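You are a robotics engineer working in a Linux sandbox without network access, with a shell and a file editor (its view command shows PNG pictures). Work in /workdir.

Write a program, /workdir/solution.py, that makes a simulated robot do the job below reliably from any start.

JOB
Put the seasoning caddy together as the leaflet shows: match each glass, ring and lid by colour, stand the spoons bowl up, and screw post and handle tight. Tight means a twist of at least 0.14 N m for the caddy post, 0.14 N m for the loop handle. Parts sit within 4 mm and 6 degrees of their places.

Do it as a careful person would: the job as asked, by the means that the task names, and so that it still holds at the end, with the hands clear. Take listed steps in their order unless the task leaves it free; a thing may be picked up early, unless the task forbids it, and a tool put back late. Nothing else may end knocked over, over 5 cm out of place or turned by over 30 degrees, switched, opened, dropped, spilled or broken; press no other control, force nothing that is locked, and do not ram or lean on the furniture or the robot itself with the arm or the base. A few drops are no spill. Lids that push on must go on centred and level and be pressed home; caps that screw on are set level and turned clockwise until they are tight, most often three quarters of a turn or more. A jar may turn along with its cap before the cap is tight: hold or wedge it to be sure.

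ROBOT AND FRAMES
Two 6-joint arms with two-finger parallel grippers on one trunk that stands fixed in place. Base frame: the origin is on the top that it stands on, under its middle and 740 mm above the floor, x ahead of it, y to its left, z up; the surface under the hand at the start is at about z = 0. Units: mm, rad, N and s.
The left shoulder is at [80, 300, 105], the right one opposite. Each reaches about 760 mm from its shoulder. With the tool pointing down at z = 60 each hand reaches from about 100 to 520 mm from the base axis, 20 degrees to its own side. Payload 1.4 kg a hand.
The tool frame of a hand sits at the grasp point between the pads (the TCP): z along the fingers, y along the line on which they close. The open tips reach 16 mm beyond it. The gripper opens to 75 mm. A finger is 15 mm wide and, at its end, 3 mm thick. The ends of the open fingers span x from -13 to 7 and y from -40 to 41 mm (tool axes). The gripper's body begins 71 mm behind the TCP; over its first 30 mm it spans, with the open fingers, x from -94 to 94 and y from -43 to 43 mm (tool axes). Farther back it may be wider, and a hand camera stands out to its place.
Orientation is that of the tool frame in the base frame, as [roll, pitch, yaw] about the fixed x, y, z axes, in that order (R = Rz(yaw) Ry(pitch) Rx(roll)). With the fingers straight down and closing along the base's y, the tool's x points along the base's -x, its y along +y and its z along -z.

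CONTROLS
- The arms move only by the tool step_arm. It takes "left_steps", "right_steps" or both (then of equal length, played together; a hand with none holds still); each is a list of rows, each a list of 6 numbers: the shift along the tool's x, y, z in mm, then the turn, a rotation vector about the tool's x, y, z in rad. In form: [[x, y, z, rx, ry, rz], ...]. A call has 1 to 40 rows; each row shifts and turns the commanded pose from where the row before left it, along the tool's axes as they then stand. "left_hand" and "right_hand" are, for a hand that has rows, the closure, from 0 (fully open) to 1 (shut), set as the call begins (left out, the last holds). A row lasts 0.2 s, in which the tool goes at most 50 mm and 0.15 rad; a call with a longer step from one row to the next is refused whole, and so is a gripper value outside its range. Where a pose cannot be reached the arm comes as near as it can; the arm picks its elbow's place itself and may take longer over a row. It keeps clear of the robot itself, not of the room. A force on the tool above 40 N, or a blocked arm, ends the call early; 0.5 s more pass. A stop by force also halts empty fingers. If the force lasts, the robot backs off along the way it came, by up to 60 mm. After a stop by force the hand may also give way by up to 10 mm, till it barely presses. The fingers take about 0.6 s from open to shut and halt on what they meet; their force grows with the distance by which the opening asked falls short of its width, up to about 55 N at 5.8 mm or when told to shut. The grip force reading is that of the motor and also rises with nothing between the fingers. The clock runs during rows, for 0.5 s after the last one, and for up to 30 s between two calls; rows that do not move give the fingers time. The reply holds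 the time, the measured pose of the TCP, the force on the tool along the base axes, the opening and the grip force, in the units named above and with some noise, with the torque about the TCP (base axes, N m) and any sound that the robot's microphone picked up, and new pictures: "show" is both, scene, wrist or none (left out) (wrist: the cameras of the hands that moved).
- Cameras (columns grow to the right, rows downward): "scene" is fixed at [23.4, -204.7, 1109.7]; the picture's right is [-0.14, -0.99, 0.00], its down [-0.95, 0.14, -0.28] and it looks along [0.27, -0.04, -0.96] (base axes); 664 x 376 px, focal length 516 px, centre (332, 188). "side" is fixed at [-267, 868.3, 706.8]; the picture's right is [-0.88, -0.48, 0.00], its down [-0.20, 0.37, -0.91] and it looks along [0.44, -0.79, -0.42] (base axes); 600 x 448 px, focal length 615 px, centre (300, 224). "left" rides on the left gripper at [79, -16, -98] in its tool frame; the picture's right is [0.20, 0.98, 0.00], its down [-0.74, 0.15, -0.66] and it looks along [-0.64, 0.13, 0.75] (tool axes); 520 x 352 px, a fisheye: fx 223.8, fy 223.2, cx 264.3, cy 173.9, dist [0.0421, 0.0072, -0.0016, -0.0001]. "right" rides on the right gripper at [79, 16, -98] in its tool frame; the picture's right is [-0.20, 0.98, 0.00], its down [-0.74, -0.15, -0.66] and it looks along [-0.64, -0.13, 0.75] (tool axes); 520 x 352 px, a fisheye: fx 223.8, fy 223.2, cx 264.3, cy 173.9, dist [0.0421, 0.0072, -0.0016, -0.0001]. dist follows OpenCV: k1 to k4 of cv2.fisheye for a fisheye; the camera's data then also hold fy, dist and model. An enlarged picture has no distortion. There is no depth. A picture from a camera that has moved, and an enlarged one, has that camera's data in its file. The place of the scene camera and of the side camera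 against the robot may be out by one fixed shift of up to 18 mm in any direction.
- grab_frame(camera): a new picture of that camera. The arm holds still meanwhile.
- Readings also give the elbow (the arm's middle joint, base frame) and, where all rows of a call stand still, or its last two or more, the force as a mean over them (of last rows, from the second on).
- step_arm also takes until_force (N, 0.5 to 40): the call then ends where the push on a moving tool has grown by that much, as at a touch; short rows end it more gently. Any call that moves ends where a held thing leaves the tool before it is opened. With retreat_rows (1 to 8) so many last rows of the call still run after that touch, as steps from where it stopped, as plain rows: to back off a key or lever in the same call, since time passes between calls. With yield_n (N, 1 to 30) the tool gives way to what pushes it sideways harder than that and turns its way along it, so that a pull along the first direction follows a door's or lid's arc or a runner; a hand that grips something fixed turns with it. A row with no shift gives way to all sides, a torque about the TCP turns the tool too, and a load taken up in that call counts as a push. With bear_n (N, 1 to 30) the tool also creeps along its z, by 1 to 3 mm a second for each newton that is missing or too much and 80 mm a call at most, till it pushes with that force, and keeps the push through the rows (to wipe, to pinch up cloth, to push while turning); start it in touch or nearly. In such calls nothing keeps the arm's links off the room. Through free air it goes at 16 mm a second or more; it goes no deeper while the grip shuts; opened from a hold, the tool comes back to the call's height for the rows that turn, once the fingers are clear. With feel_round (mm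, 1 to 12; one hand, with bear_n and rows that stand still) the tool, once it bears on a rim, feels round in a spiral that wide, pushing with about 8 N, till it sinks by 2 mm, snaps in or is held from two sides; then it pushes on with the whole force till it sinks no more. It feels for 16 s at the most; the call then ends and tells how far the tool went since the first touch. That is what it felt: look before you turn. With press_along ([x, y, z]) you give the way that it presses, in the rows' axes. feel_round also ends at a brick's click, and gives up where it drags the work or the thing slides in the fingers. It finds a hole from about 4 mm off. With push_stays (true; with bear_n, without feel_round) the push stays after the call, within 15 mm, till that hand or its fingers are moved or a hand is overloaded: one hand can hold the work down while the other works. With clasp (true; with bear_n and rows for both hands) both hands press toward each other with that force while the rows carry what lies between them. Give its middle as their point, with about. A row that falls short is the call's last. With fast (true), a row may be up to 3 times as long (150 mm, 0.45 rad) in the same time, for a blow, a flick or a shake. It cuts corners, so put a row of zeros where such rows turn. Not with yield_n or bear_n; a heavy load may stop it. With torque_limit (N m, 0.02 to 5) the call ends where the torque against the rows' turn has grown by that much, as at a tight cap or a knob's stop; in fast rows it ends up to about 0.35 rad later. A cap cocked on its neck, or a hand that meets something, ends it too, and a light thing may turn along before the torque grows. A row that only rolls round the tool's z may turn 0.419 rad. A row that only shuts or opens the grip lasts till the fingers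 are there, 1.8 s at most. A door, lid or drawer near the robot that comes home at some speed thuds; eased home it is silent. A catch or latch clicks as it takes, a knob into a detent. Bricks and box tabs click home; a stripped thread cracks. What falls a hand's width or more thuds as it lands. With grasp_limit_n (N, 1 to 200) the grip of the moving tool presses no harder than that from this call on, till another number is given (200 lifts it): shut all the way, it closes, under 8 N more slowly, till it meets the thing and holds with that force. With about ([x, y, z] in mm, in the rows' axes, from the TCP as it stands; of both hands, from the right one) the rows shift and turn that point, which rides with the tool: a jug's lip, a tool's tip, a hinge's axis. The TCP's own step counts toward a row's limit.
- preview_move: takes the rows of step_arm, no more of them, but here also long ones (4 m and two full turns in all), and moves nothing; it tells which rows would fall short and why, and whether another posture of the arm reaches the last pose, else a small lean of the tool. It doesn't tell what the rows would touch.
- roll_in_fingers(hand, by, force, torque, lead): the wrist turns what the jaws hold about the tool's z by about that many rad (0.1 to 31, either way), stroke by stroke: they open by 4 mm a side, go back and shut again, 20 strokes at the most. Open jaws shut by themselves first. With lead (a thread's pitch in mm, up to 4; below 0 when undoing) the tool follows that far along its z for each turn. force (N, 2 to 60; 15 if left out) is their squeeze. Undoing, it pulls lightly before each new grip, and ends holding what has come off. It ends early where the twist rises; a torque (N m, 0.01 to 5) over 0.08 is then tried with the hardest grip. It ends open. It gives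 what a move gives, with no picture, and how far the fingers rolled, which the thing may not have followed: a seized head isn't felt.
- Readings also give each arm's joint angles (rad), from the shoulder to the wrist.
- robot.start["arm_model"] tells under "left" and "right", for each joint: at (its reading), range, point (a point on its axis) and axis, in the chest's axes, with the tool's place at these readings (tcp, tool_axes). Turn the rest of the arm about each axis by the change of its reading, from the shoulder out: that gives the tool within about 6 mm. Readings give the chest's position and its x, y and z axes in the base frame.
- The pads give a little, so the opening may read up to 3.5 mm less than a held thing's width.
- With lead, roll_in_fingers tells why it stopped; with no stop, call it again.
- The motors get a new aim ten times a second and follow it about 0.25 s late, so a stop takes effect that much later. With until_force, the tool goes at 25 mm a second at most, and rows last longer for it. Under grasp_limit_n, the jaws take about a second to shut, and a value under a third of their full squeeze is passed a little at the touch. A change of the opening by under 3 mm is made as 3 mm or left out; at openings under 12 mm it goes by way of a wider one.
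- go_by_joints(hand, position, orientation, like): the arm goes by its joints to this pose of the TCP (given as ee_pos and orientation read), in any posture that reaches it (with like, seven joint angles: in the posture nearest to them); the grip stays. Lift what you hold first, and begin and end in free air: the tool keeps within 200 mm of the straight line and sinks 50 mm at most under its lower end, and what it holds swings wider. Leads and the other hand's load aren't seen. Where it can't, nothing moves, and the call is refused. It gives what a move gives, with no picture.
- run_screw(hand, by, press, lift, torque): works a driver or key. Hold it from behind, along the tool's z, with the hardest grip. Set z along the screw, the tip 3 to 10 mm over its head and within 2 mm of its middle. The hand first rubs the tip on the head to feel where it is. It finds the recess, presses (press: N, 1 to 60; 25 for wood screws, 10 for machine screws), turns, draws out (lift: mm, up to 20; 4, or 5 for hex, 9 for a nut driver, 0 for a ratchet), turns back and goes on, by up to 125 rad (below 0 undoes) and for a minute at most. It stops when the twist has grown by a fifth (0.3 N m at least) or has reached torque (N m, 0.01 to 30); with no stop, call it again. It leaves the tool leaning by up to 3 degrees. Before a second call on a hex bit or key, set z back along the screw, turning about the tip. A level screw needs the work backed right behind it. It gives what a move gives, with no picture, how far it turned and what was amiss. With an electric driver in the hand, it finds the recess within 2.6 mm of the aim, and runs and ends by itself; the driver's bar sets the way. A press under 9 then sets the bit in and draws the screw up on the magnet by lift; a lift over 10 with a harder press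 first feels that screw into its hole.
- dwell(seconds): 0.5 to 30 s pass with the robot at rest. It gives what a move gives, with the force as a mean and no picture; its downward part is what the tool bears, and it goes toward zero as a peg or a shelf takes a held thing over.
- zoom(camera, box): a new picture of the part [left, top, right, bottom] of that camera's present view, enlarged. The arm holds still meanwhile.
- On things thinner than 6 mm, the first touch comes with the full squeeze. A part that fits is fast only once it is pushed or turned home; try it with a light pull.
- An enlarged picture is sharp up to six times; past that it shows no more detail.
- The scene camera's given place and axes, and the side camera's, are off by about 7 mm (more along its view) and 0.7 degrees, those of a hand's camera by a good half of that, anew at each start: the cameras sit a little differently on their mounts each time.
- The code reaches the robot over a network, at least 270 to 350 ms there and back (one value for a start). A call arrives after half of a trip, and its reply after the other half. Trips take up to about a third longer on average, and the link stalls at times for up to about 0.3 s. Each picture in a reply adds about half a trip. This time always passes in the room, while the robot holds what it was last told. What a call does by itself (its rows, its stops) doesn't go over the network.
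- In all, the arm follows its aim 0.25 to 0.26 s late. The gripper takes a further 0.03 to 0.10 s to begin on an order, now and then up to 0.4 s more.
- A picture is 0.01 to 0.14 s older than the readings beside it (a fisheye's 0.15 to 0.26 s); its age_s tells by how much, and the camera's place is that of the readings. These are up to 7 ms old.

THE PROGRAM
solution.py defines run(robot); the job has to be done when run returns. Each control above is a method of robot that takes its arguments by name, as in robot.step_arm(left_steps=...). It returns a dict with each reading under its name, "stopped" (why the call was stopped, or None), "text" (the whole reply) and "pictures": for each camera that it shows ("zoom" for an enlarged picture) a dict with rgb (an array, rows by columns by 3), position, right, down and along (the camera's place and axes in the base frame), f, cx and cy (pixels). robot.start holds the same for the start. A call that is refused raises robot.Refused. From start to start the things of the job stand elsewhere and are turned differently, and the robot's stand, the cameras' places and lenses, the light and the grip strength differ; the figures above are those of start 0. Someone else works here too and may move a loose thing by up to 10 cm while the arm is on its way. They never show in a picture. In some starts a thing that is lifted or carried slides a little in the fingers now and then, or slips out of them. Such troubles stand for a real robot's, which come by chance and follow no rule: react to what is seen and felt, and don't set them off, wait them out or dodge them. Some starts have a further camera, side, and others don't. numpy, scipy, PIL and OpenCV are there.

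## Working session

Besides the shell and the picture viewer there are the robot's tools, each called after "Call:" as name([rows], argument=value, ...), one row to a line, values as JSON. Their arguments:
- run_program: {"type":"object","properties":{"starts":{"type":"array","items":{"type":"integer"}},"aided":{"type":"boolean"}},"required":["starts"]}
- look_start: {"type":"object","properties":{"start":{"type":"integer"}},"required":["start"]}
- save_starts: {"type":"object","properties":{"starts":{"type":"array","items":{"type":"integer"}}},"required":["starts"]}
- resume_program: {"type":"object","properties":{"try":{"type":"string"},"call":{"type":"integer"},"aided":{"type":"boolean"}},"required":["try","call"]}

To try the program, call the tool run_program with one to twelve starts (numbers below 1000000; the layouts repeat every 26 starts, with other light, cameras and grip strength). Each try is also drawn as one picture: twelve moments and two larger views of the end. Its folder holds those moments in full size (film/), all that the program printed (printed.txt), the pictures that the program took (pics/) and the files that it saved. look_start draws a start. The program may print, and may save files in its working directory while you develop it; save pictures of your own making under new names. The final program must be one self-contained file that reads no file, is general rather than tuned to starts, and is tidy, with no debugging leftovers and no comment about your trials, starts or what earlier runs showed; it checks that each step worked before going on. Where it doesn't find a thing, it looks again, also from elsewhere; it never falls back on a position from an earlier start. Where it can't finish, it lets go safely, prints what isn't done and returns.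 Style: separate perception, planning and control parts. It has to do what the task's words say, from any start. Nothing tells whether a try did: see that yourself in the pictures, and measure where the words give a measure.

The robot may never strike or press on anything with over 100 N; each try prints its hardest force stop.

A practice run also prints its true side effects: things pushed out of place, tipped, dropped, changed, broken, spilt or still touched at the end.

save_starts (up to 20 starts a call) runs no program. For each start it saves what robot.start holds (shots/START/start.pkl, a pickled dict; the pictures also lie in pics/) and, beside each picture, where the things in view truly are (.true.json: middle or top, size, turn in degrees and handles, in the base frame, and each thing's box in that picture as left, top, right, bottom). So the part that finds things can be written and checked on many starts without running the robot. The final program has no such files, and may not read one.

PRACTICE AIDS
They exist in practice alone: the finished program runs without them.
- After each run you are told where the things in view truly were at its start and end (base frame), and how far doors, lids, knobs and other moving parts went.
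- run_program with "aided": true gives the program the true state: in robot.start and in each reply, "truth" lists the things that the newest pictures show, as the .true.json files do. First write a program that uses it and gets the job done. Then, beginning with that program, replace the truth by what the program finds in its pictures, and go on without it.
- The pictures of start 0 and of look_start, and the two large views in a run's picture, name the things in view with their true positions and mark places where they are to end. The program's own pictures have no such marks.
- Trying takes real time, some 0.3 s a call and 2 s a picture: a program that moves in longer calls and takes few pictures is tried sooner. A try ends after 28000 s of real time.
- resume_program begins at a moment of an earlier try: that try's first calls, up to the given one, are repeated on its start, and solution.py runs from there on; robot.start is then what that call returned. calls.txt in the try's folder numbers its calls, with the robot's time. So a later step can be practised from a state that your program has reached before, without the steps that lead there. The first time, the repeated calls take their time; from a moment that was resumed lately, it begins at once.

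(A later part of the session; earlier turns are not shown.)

```bash
cd /workdir && ls src && wc -l src/* && grep -n "_check_grip\|def close\|def open\|def still_holds\|THIN\|self.width\|\.slid" src/*
```

```text
10_geometry.py
20_shapes.py
30_vision.py
40_world.py
50_plan.py
60_control.py
70_job.py
   199 src/10_geometry.py
   263 src/20_shapes.py
   394 src/30_vision.py
   576 src/40_world.py
   607 src/50_plan.py
   184 src/60_control.py
   406 src/70_job.py
  2629 total
src/40_world.py:304:    def close_view(self, hand, bodies):
src/50_plan.py:83:        return min(75.0, self.width + 22)
src/50_plan.py:87:        return min(75.0, self.width + 9)
src/60_control.py:8:EMPTY, THIN = 2.5, 5.5
src/60_control.py:39:    def opening(self):
src/60_control.py:54:    def _check_grip(self, before):
src/60_control.py:58:        if self.load.dangling and self.opening < THIN <= before:
src/60_control.py:59:            self.grip = self.world.slid(self.hand, self.load, self.grip)
src/60_control.py:80:                self._check_grip(opening)
src/60_control.py:173:    def open(self, opening):
src/60_control.py:176:    def still_holds(self):
src/60_control.py:181:    def close(self, force):
```

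```bash
cd /workdir && cat src/60_control.py && cat src/70_job.py
```

```text
# ======================================================================================
# Control
# ======================================================================================

# Below these openings the fingers hold nothing, and no more than the bowl of a spoon.
EMPTY, THIN = 2.5, 5.5


class OutOfReach(Trouble):
    """The arm could not get to a pose."""


def pose_distance(first, second):
    """Distance between poses in mm, with a turn counted by its arc at the arm's length."""
    step = step_between(first, second)
    return math.hypot(norm(step[:3]), 300 * norm(step[3:]))


class Arm:
    """Drives one arm. Poses given to it are true ones; command is the pose that the motors aim
    at, in terms of the readings."""

    FRICTION_BAND = np.array([0.22, 0.55, 0.5, 0.35, 0.3, 0.3]) * DEG
    STIFFNESS = np.array([100.0, 110.0, 110.0, 18.0, 14.0, 14.0])
    STILL = [0.0] * 6

    def __init__(self, robot, world, hand):
        self.robot, self.world, self.hand = robot, world, hand
        self.tool, self.reply = world.tools[hand], robot.start
        self.command, self.load, self.grip, self.bearing = self.tool.reading, None, None, 0.0

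    @property
    def pose(self):
        return self.tool.pose

    @property
    def opening(self):
        return self.reply[f"{self.hand}_opening"]

    def _step(self, rows, command, **options):
        """Plays rows that end at this command; gives the reason if they were cut short."""
        try:
            self.reply = self.robot.step_arm(**{f"{self.hand}_steps": rows}, **options)
        except self.robot.Refused as refusal:
            raise Trouble(f"a move of the {self.hand} arm was refused: {refusal}") from refusal
        self.tool.reading = read_pose(self.reply, self.hand)
        self.world.openings[self.hand] = self.opening
        stopped = self.reply["stopped"] or ("out of reach" in self.reply["text"] and "out of reach")
        self.command = self.tool.reading if stopped else command
        return stopped

    def _check_grip(self, before):
        """Tells from the opening, and from what it was before, whether the load is still held as it was."""
        if self.opening < EMPTY:
            raise Trouble(f"the {self.load.name} has slipped out of the fingers")
        if self.load.dangling and self.opening < THIN <= before:
            self.grip = self.world.slid(self.hand, self.load, self.grip)
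            raise Trouble(f"the {self.load.name} has slid down in the fingers")

    def _drive(self, commands, may_stop=False, persist=True, **options):
        """Sends the rows that lead through these commands; tells whether a touch or twist that
        was asked for stopped them. From a joint's limit it goes on once; any other stop is trouble."""
        longest = np.array([48.0, 0.145]) * (3 if options.get("fast") else 1)
        kinematics, path = self.tool.kinematics, [self.command]
        for command in commands:
            start = path[-1]
            step = step_between(start, kinematics.tool(kinematics.limited(command, 0.5 * DEG)))
            count = max(1, math.ceil((norm(step.reshape(2, 3)) / longest).max()))
            path += [start @ twist(step * (k + 1) / count) for k in range(count)]
        for first in range(0, len(path) - 1, 40):
            pairs = list(zip(path[first:first + 40], path[first + 1:]))
            rows = [step_between(*pair).round(5).tolist() for pair in pairs]
            opening, stopped = self.opening, self._step(rows, pairs[-1][1], **options)
            if stopped and "on the row's line" in self.reply["text"]:
                passed = [blend(*pair, share) for pair in pairs for share in np.linspace(0, 1, 9)]
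                self.command = min(passed, key=lambda pose: pose_distance(pose, self.tool.reading))
            if self.load is not None:
                self._check_grip(opening)
            if stopped == "out of reach" and persist:
                reached = np.argmin([pose_distance(pose, self.command) for pose, _ in pairs])
                return self._drive(path[first + reached + 1:], may_stop, False, **options)
            if stopped and not (may_stop and "asked" in stopped):
                kind = OutOfReach if stopped == "out of reach" else Trouble
                raise kind(f"the {self.hand} arm was stopped: {stopped}")
            if stopped:
                return True
        return False

    def _closure(self, opening):
        return {f"{self.hand}_hand": float(np.clip(1 - opening / 75, 0, 1))}

    def _command_for(self, pose, push=0.0):
        """The command under which the springy arm rests at a pose, carrying its load, bearing down
        as it is to and pushing straight down with this much more."""
        kinematics, weight = self.tool.kinematics, self.tool.payload - (self.bearing + push) / 9.81
        joints = kinematics.joints(self.tool.reading_for(pose))
        load = kinematics.weight_torques(joints, weight) - kinematics.weight_torques(joints, 0)
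        return kinematics.tool(joints - load / self.STIFFNESS)

    def _timed(self, poses, speed, steady=False):
        """Commands, one for each row, along a path; unless steady, it starts and ends gently."""
        path = [self.command] + [self._command_for(pose) for pose in poses]
        lengths = [pose_distance(*pair) + 1e-6 for pair in zip(path, path[1:])]
        along = np.r_[0, np.cumsum(lengths)]
        count = math.ceil(along[-1] / (0.2 * speed) + 0.5)
        clock = np.arange(1, count + 1) / count
        progress = clock if steady else clock - 0.4 * np.sin(2 * math.pi * clock) / (2 * math.pi)
        places = np.interp(progress * along[-1], along, np.arange(len(path)))
        index = np.minimum(places.astype(int), len(lengths) - 1)
        return [blend(path[k], path[k + 1], place - k) for k, place in zip(index, places)]

    def _tremor(self, command, rows):
        """Commands that shake the joints less and less, which takes out their friction."""
        kinematics = self.tool.kinematics
        swings = 2.4 * (1 - np.arange(rows + 1) / rows) * (-1)**np.arange(rows + 1)
        return list(kinematics.tool(kinematics.joints(command) + np.outer(swings, self.FRICTION_BAND)))

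    def follow(self, poses, speed=150.0, steady=False, **options):
        """Moves along true poses at about this speed (mm/s)."""
        return self._drive(self._timed(poses, speed, steady), **options)

    def settle(self, poses, tolerance, speed=60.0, tries=2, rows=8, **options):
        """Moves along the poses and comes to rest exactly at the last one. Where the arm rests
        tells what it is really aiming at."""
        tip = GRIP_POINT if self.load is None else self.load.local[:3, 3]
        for attempt in range(tries):
            approach = [] if attempt else self._timed(poses, speed)
            try:
                self._drive(approach + self._tremor(self._command_for(poses[-1]), rows), **options)
            except OutOfReach:
                if pose_distance(self.pose, poses[-1]) > 20:
                    raise
                self.follow(poses[-1:], 60.0)
                return
            error = apply(self.pose, tip) - apply(poses[-1], tip)
            self.command = blend(self.command, self._command_for(self.pose), 0.8 if norm(error) > 2 else 0.6)
            if norm(error[:2]) < tolerance and abs(error[2]) < 2.5:
                break

    def lower(self, pose):
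        """Goes down to a pose, ready to stop at a touch, and makes up for the arm's trailing."""
        self.follow([shift(z=-1.5) @ pose], 25.0, until_force=12)
        trailing = self.pose[2, 3] - pose[2, 3]
        if trailing > 2.5:
            self._drive([shift(z=-min(trailing, 6)) @ self.command])

    def press(self, pose, force):
        """Goes down to a pose and pushes on from there, until it meets this force."""
        below = shift(z=-3) @ pose
        pushing = [self._command_for(below, push) for push in np.linspace(0, 6 + 1.5 * force, 8)[1:]]
        self._drive(self._timed([pose, below], 25.0) + pushing, until_force=force, may_stop=True)

    def wiggle(self, pose, radius, push):
        """Pushes down while circling round a pose, to find a hole or to free a jam."""
        share = np.linspace(0, 1, 19)
        angle, out = 6 * math.pi * share, radius * np.minimum(1, 2.5 * np.minimum(share + 0.1, 1 - share))
        self._drive([self._command_for(place @ pose, push)
                     for place in shift(out * np.cos(angle), out * np.sin(angle))])

    def bear_down(self, pose, force):
        """Leans on what the fingers hold at this pose with about this force, until relax."""
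        self.bearing = force
        self.follow([pose], 80.0)

    def relax(self):
        """Stops pushing on whatever the tool is touching."""
        self.bearing = 0.0
        if pose_distance(self.command, self.tool.reading) > 4:
            self._drive([blend(self.command, self.tool.reading, share) for share in (0.5, 0.9)])

    def open(self, opening):
        self._step([self.STILL], self.command, **self._closure(opening))

    def still_holds(self):
        """Lets the fingers go on shutting and tells whether anything is between them."""
        self.open(0.0)
        return self.opening >= EMPTY

    def close(self, force):
        """Shuts the fingers with this force and gives the width between them."""
        self._step([self.STILL], self.command, grasp_limit_n=force, **self._closure(0))
        return self.opening


# ======================================================================================
# The job
# ======================================================================================

HARDEST_GRIP, STEADYING_FORCE, TIGHT_TWIST, MOST_TURNS, ATTEMPTS = 60.0, 15.0, 0.22, 7, 12


class Job:
    def __init__(self, robot):
        self.world = World(robot)
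        self.planner = Planner(self.world)
        self.arms = {hand: Arm(robot, self.world, hand) for hand in HANDS}
        self.parked, self.steps = set(), []

    @property
    def active(self):
        return [hand for hand in HANDS if hand not in self.parked]

    # ---- getting about and finding things ---------------------------------------------

    def clear_view(self):
        """Lifts both hands from where they start and swings them out of the scene camera's view."""
        for hand, arm in self.arms.items():
            raised = self.planner.within_limits(hand, shift(z=30) @ arm.pose)
            high = shift(*raised[:2, 3], 230) @ attitude(heading_of(raised), 25 * DEG)
            arm.follow([raised, *self.planner.route(hand, self.planner.within_limits(hand, high),
                                                    self.planner.parking(hand))])
            self.world.calibrate_camera(hand)
            self.parked.add(hand)

    def park(self, arm):
        if arm.hand not in self.parked:
            arm.settle(self.planner.route(arm.hand, arm.pose, self.planner.parking(arm.hand)), 10.0, 180, rows=4)
            self.parked.add(arm.hand)

    def travel(self, arm, pose, opening=None):
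        for other in self.arms.values():
            if other is not arm:
                self.park(other)
        self.parked.discard(arm.hand)
        arm.follow(self.planner.route(arm.hand, arm.pose, pose, arm.load), 180 if arm.load is None else 100)
        if opening is not None and abs(opening - arm.opening) > 3:
            arm.open(opening)

    def look_around(self, wanted):
        """Goes on searching while any of these things is missing: with an arm moved, which may
        have hidden it from the scene camera, and with the camera of that hand."""
        eye = self.world.cameras["scene"].pose[:3, 3]
        hands = sorted(HANDS, key=lambda hand: norm(eye - KINEMATICS[hand].base))
        for index, hand in itertools.product(range(3), hands):
            for camera in ("scene", hand):
                if all(thing.sure for thing in wanted):
                    return
                if camera == "scene":
                    self.travel(self.arms[hand], self.planner.viewpoints(hand)[index], 75.0)
                self.world.survey(camera)

    def examine(self, part):
        """Takes close looks at a part from different sides; tells whether it is there."""
        eyes, seen = [], False
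        while len(eyes) < 3 + seen and (outlook := self.planner.outlook(part, eyes, self.active)):
            hand, pose = outlook
            self.travel(self.arms[hand], pose, 75.0)
            eyes.append(self.world.cameras[hand].pose[:3, 3])
            if seen and self.world.look(hand, *part.chain()[::-1])[-1]:
                break
            seen = self.world.identify(hand, part) or seen
        return seen

    def locate(self, part):
        """Makes sure where a part is that has gone astray."""
        if not self.examine(part):
            self.world.rule_out(part)
            for arm in self.arms.values():
                self.park(arm)
            self.world.survey()
            self.look_around([part])
            if not (part.sure and self.examine(part)):
                self.doubt(part)

    @staticmethod
    def doubt(thing):
        thing.sure = False
        raise Trouble(f"the {thing.name} is not seen where it should be")

    # ---- taking a part ----------------------------------------------------------------

    def gripping(self, part, pick, lift=0.0):
        """Tool pose for taking a part as it is now estimated, raised by a lift."""
        headings = pick.grip.headings(part.pose)
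        heading = pick.heading + (0 if headings is None else wrap(headings[0] - pick.heading, math.pi))
        pose = shift(z=lift) @ grip_pose(pick.grip.place(part.pose), heading, pick.tilt)
        return self.planner.within_limits(pick.hand, pose)

    def sight(self, arm, part):
        """Looks at a part and at what it stands on."""
        if not self.world.look(arm.hand, *part.chain()[::-1])[-1]:
            self.doubt(part)

    def overlook(self, part, pick):
        """Looks at a part from a little way off."""
        arm, opening = self.arms[pick.hand], pick.grip.pick_opening
        over = self.gripping(part, pick, pick.grip.overhang(part, part.pose))
        self.travel(arm, self.planner.lookout(arm.hand, over, opening, 80), opening)
        self.sight(arm, part)

    def approach(self, part, pick):
        """Brings the open fingers down round a part, looking twice on the way."""
        self.overlook(part, pick)
        arm, top = self.arms[pick.hand], pick.grip.overhang(part, part.pose)
        arm.settle(self.planner.route(arm.hand, arm.pose, self.gripping(part, pick, top + 12)), 2.0, 100)
        self.sight(arm, part)
        if norm(arm.pose[:2, 3] - self.gripping(part, pick)[:2, 3]) > 4:
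            arm.follow([self.gripping(part, pick, top + 8)], 40)
        flat = pick.grip.place(part.pose)[2] < apply(part.pose, part.shape.points)[:, 2].min() + 15
        arm.lower(self.gripping(part, pick, -3.0 * flat))
        if flat:
            arm.bear_down(self.gripping(part, pick, -3.0), 3.0)

    def shut(self, arm, part, grip, squeeze):
        width = arm.close(squeeze)
        if not -4.5 < width - grip.width < 3:
            part.sure = False
            raise Trouble(f"the fingers shut to {width:.0f} mm on the {part.name}")

    def take(self, step, pick):
        part, arm = step.part, self.arms[pick.hand]
        step.tried.append(pick)
        self.approach(part, pick)
        self.shut(arm, part, pick.grip, step.squeeze)
        lift = max(80.0 if part.shape is SPOON else 45.0, (step.seat.depth + 10) * (part.parent is step.seat.base))
        self.world.gripped(arm.hand, part, pick.grip)
        arm.load, arm.grip, arm.bearing, step.offers = part, pick.grip, 0.0, 0
        arm.follow(self.planner.within_limits(arm.hand, shift(z=np.linspace(0, lift, 5)[1:]) @ arm.pose), 50)
        self.world.look(arm.hand, part)
        return arm

    # ---- setting a part down ----------------------------------------------------------

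    @staticmethod
    def holding(arm, seat, spin, height):
        """Tool pose that holds the load this far over its seat."""
        return seat.pose(spin, height) @ inverse(arm.load.local)

    def inspect(self, arm, seat, part):
        """Looks at a part and its seat, and gives its height over the seat. A held part may be hidden."""
        *landmarks, seen = self.world.look(arm.hand, *seat.landmarks, part)
        if False in landmarks and True not in landmarks:
            self.doubt(seat.base.chain()[-1])
        if not seen and not part.held:
            self.doubt(part)
        return part.pose[2, 3] - seat.pose()[2, 3]

    def line_up(self, arm, seat, spin):
        self.travel(arm, self.planner.hover(arm.hand, arm.load, seat, spin))
        self.inspect(arm, seat, arm.load)
        for _ in range(4):
            if self.planner.reach(arm.hand, self.holding(arm, seat, spin, seat.depth + 5)) < 0:
                raise Trouble(f"the {arm.load.name} cannot be held upright over its place")
            arm.settle([self.holding(arm, seat, spin, seat.depth + 5)], seat.tolerance)
            self.inspect(arm, seat, arm.load)
            goal, pose = seat.pose(spin), arm.load.pose
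            if norm((pose - goal)[:2, 3]) < 1.3 * seat.tolerance and slant_of(inverse(goal) @ pose) < 2.5 * DEG:
                return

    def insert(self, arm, seat, spin):
        """Brings the load down into its seat, feeling round for the way in where it stops short."""
        home = THREAD_START * seat.threaded
        self.line_up(arm, seat, spin)
        for more, radius in ((0, 0), (2, 2.5), (5, 4.5)):
            if radius:
                arm.wiggle(self.holding(arm, seat, spin, height - 3), radius, 3.0)
            arm.press(self.holding(arm, seat, spin, home), seat.push + more)
            height = self.inspect(arm, seat, arm.load)
            if height < home + 2.5 or seat.base is None and more:
                return
        raise Trouble(f"the {arm.load.name} stops {height - home:.0f} mm short of its place")

    def feed(self, arm, seat, spin):
        """Lowers a dangling load part way into its seat, after a look at how it hangs. Where it meets
        the rim it is offered again, then nearer or farther out, the direction that the camera judges worst."""
        part = arm.load
        for offset in (0, 0, -2.5, 2.5, -5, 5):
            self.travel(arm, self.planner.display(arm.hand, part, seat, spin))
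            self.world.look(arm.hand, part)
            if not part.sure or np.isinf(self.planner.spin_costs(arm.hand, part, arm.grip, seat, np.array([spin]))):
                break
            ahead = turn("z", heading_of(self.holding(arm, seat, spin, 0)) - yaw_of(seat.base.pose))[:3, 0]
            aim = replace(seat, place=tuple(seat.place + offset * ahead))
            self.line_up(arm, aim, spin)
            arm.follow([self.holding(arm, aim, spin, seat.drop - 3)], 25, until_force=5, may_stop=True)
            if self.inspect(arm, seat, part) < seat.drop + 7:
                return
            arm.follow(self.planner.rise(arm.hand, arm.pose, part), 60)
        raise Trouble(f"the {part.name} does not go into its place")

    def withdraw(self, arm, part, grip):
        """Lifts the open fingers clear of a part."""
        lifts = np.linspace(5, grip.overhang(part, part.pose) + 25, 5)
        arm.follow(self.planner.within_limits(arm.hand, shift(z=lifts) @ arm.pose), 60)

    def release(self, arm, seat):
        part = arm.load
        arm.relax()
        arm.open(arm.grip.release_opening)
        arm.load = None
        self.world.let_go(arm.hand, part, seat)
        self.withdraw(arm, part, arm.grip)
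        self.inspect(arm, seat, part)

    def set_down(self, arm, seats):
        """Puts the load on the first of these seats to which the hand can bring it."""
        for seat in seats:
            spin = self.planner.spin(arm.hand, arm.load, arm.grip, seat)
            if spin is not None:
                (self.feed if seat.drop else self.insert)(arm, seat, spin)
                return self.release(arm, seat)
        raise Trouble(f"there is no place for the {arm.load.name}")

    def bring(self, step):
        """Brings a part to its seat or to a better place on the table. That is also where it goes
        to be gripped anew if it does not get into its seat."""
        part, seat = step.part, step.seat
        arm = next((arm for arm in self.arms.values() if arm.load is part), None)
        if arm is None:
            if not (plan := self.planner.plan(step)):
                self.world.rule_out(part)
                raise Trouble(f"no hand can take the {part.name} where it seems to be")
            pick, seat = plan
            arm = self.take(step, pick)
        step.offers += 1
        first = [seat] if step.offers < 3 else []
        self.set_down(arm, itertools.chain(first, self.planner.table_seats(part), [step.seat]))

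    # ---- screwing ---------------------------------------------------------------------

    @staticmethod
    def regrip(step, swing):
        """The grip and heading that leave the most room for turning."""
        def heading(grip):
            suited = grip.headings(step.part.pose)
            return swing.first + (0 if suited is None else 0.1 - (swing.first + 0.1 - suited[0]) % math.pi)

        grip = max(step.standing, key=heading)
        return grip, heading(grip)

    @staticmethod
    def round_about(part, grip, start, end):
        """Tool poses about a part's axis from one (heading, tilt) to another."""
        headings, tilts = np.linspace(start, end, 2 + int(norm(np.subtract(end, start)) / (5 * DEG))).T
        return grip_pose(grip.place(part.pose), headings, tilts)

    def stroke(self, step, swing, stance, speed):
        """Goes back round a part with open fingers, grips it and turns it clockwise. Gives the
        angle turned, the stance at the end, and whether the twist stopped it."""
        part, arm, (grip, heading) = step.part, self.arms[swing.entry.hand], self.regrip(step, swing)
        arm.settle(self.round_about(part, grip, stance, (heading, swing.tilt)), 3.0, 400,
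                   tries=1, rows=4, fast=True)
        self.shut(arm, part, grip, HARDEST_GRIP)
        before = heading_of(arm.pose)
        path = self.round_about(part, grip, (heading, swing.tilt), (swing.last, swing.tilt))
        weight = 9.81 * sum(thing.mass for thing in self.world.things if self.world.foot in thing.chain())
        arm.bear_down(path[0], max(3.0, STEADYING_FORCE - weight))
        stopped = arm.follow(path, speed, torque_limit=TIGHT_TWIST, may_stop=True, steady=True)
        turned = 1 - wrap(heading_of(arm.pose) - before + 1)
        arm.relax()
        arm.open(swing.entry.grip.pick_opening)
        self.world.screwed(part, turned)
        return turned, (heading - turned, swing.tilt), stopped

    def screw(self, step):
        """Turns a seated part until the twist has twice stopped the hand, with the part right down."""
        part, swing = step.part, self.planner.swing(step.part, step.standing, self.active)
        arm, grip = self.arms[swing.entry.hand], swing.entry.grip
        entry, stance = (swing.entry.heading, swing.entry.tilt), (swing.entry.heading, swing.tilt)
        self.approach(part, swing.entry)
        arm.follow(self.round_about(part, grip, entry, stance))
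        snug, tight, total = False, False, 0.0
        while not tight and total < MOST_TURNS * 2 * math.pi:
            turned, stance, stopped = self.stroke(step, swing, stance, 100 if snug else 210)
            down = self.inspect(arm, step.seat, part) < 1.5
            snug, tight = stopped and down, stopped and down and snug and turned < 30 * DEG
            total += max(turned, 1.0)
        back = (swing.entry.heading, swing.tilt)
        arm.follow([*self.round_about(part, grip, stance, back), *self.round_about(part, grip, back, entry)], 200)
        self.withdraw(arm, part, grip)
        if not tight:
            raise Trouble(f"the {part.name} does not get tight")

    # ---- the whole job ----------------------------------------------------------------

    def back_off(self, arm, seat):
        """Takes the hand up from whatever it was doing; it keeps a load that it still has."""
        if arm.load is not None and not arm.still_holds():
            self.world.lose(arm.hand, arm.load, seat)
            arm.load = None
        arm.relax()
        if arm.load is None:
            arm.open(min(75.0, arm.opening + 16))
        rise = self.planner.rise(arm.hand, arm.pose, arm.load)
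        arm.follow(rise, 60)

    def recover(self, step):
        """After trouble: gets the hands clear and finds out anew where things are."""
        for arm in map(self.arms.get, self.active):
            self.back_off(arm, step.seat)
            if arm.load is None:
                self.park(arm)
            elif self.world.missing():
                self.travel(arm, self.planner.aside(arm.hand, arm.pose, arm.load))
            else:
                return
        astray = not step.part.sure
        self.world.survey()
        step.misses += astray
        if astray and (step.part.dropped or step.misses > 1) or not step.part.sure:
            self.locate(step.part)

    def defer_fallen(self, step):
        """A spoon that has fallen over waits for the last tube, which is the easiest to get at."""
        for other in self.steps:
            if (other.part.shape is step.part.shape is SPOON and is_lying(step.part.pose) and not step.part.held
                    and not other.done and not is_lying(other.part.pose)):
                step.part, other.part, step.tried = other.part, step.part, []

    def perform(self, step):
        """Fits one part, starting over after each trouble."""
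        troubled = not step.part.sure
        for _ in range(ATTEMPTS):
            try:
                if troubled:
                    self.recover(step)
                troubled = False
                self.defer_fallen(step)
                if not step.seat.holds(step.part):
                    self.bring(step)
                if step.seat.holds(step.part):
                    if step.seat.threaded:
                        self.screw(step)
                    self.world.secured(step.part)
                    step.done = True
                    return
            except Trouble as trouble:
                print(f"Trouble: {trouble}.")
                troubled = True
        raise Trouble(f"the {step.part.name} could not be fitted")

    def begin(self):
        self.clear_view()
        self.world.survey()
        needed = [thing for thing in self.world.things if thing is not self.world.leaflet]
        self.look_around(needed)
        for thing in needed:
            if not thing.found:
                raise Trouble(f"the {thing.name} is not found")
        self.steps = list(leaflet_steps(self.world))

    def review(self):
        """Looks the caddy over. A part on which nothing rests and which is not seen in its place
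        counts as not done."""
        world = self.world
        unseen = [step for step in self.steps if all(thing.parent is not step.part for thing in world.things)]
        for hand in sorted(HANDS, key=self.parked.__contains__):
            for pose in self.planner.overviews(hand):
                if unseen:
                    self.travel(self.arms[hand], pose, 75.0)
                    seen = world.look(hand, world.foot, world.frame, *(step.part for step in unseen))[2:]
                    unseen = [step for step, there in zip(unseen, seen)
                              if not (there and step.seat.holds(step.part))]
        for step in unseen:
            step.done = step.part.sure = False

    def assemble(self):
        self.begin()
        for step in self.steps:
            self.perform(step)
        self.review()
        for step in self.steps:
            if not step.done:
                self.perform(step)

    def stand_down(self, arm):
        """Puts down whatever a hand still holds and takes the hand away."""
        for _ in range(3):
            try:
                if arm.hand not in self.parked:
                    self.back_off(arm, None)
                    if arm.load is not None:
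                        self.set_down(arm, self.planner.table_seats(arm.load))
                    self.park(arm)
            except Trouble as trouble:
                print(f"Trouble: {trouble}.")


def run(robot):
    job = Job(robot)
    try:
        job.assemble()
    except Trouble as trouble:
        print(f"Giving up: {trouble}.")
    for arm in job.arms.values():
        job.stand_down(arm)
    undone = [step.part.name for step in job.steps if not step.done] if job.steps else ["everything"]
    print(f"Not done: {', '.join(undone)}." if undone else "The caddy is assembled.")
```

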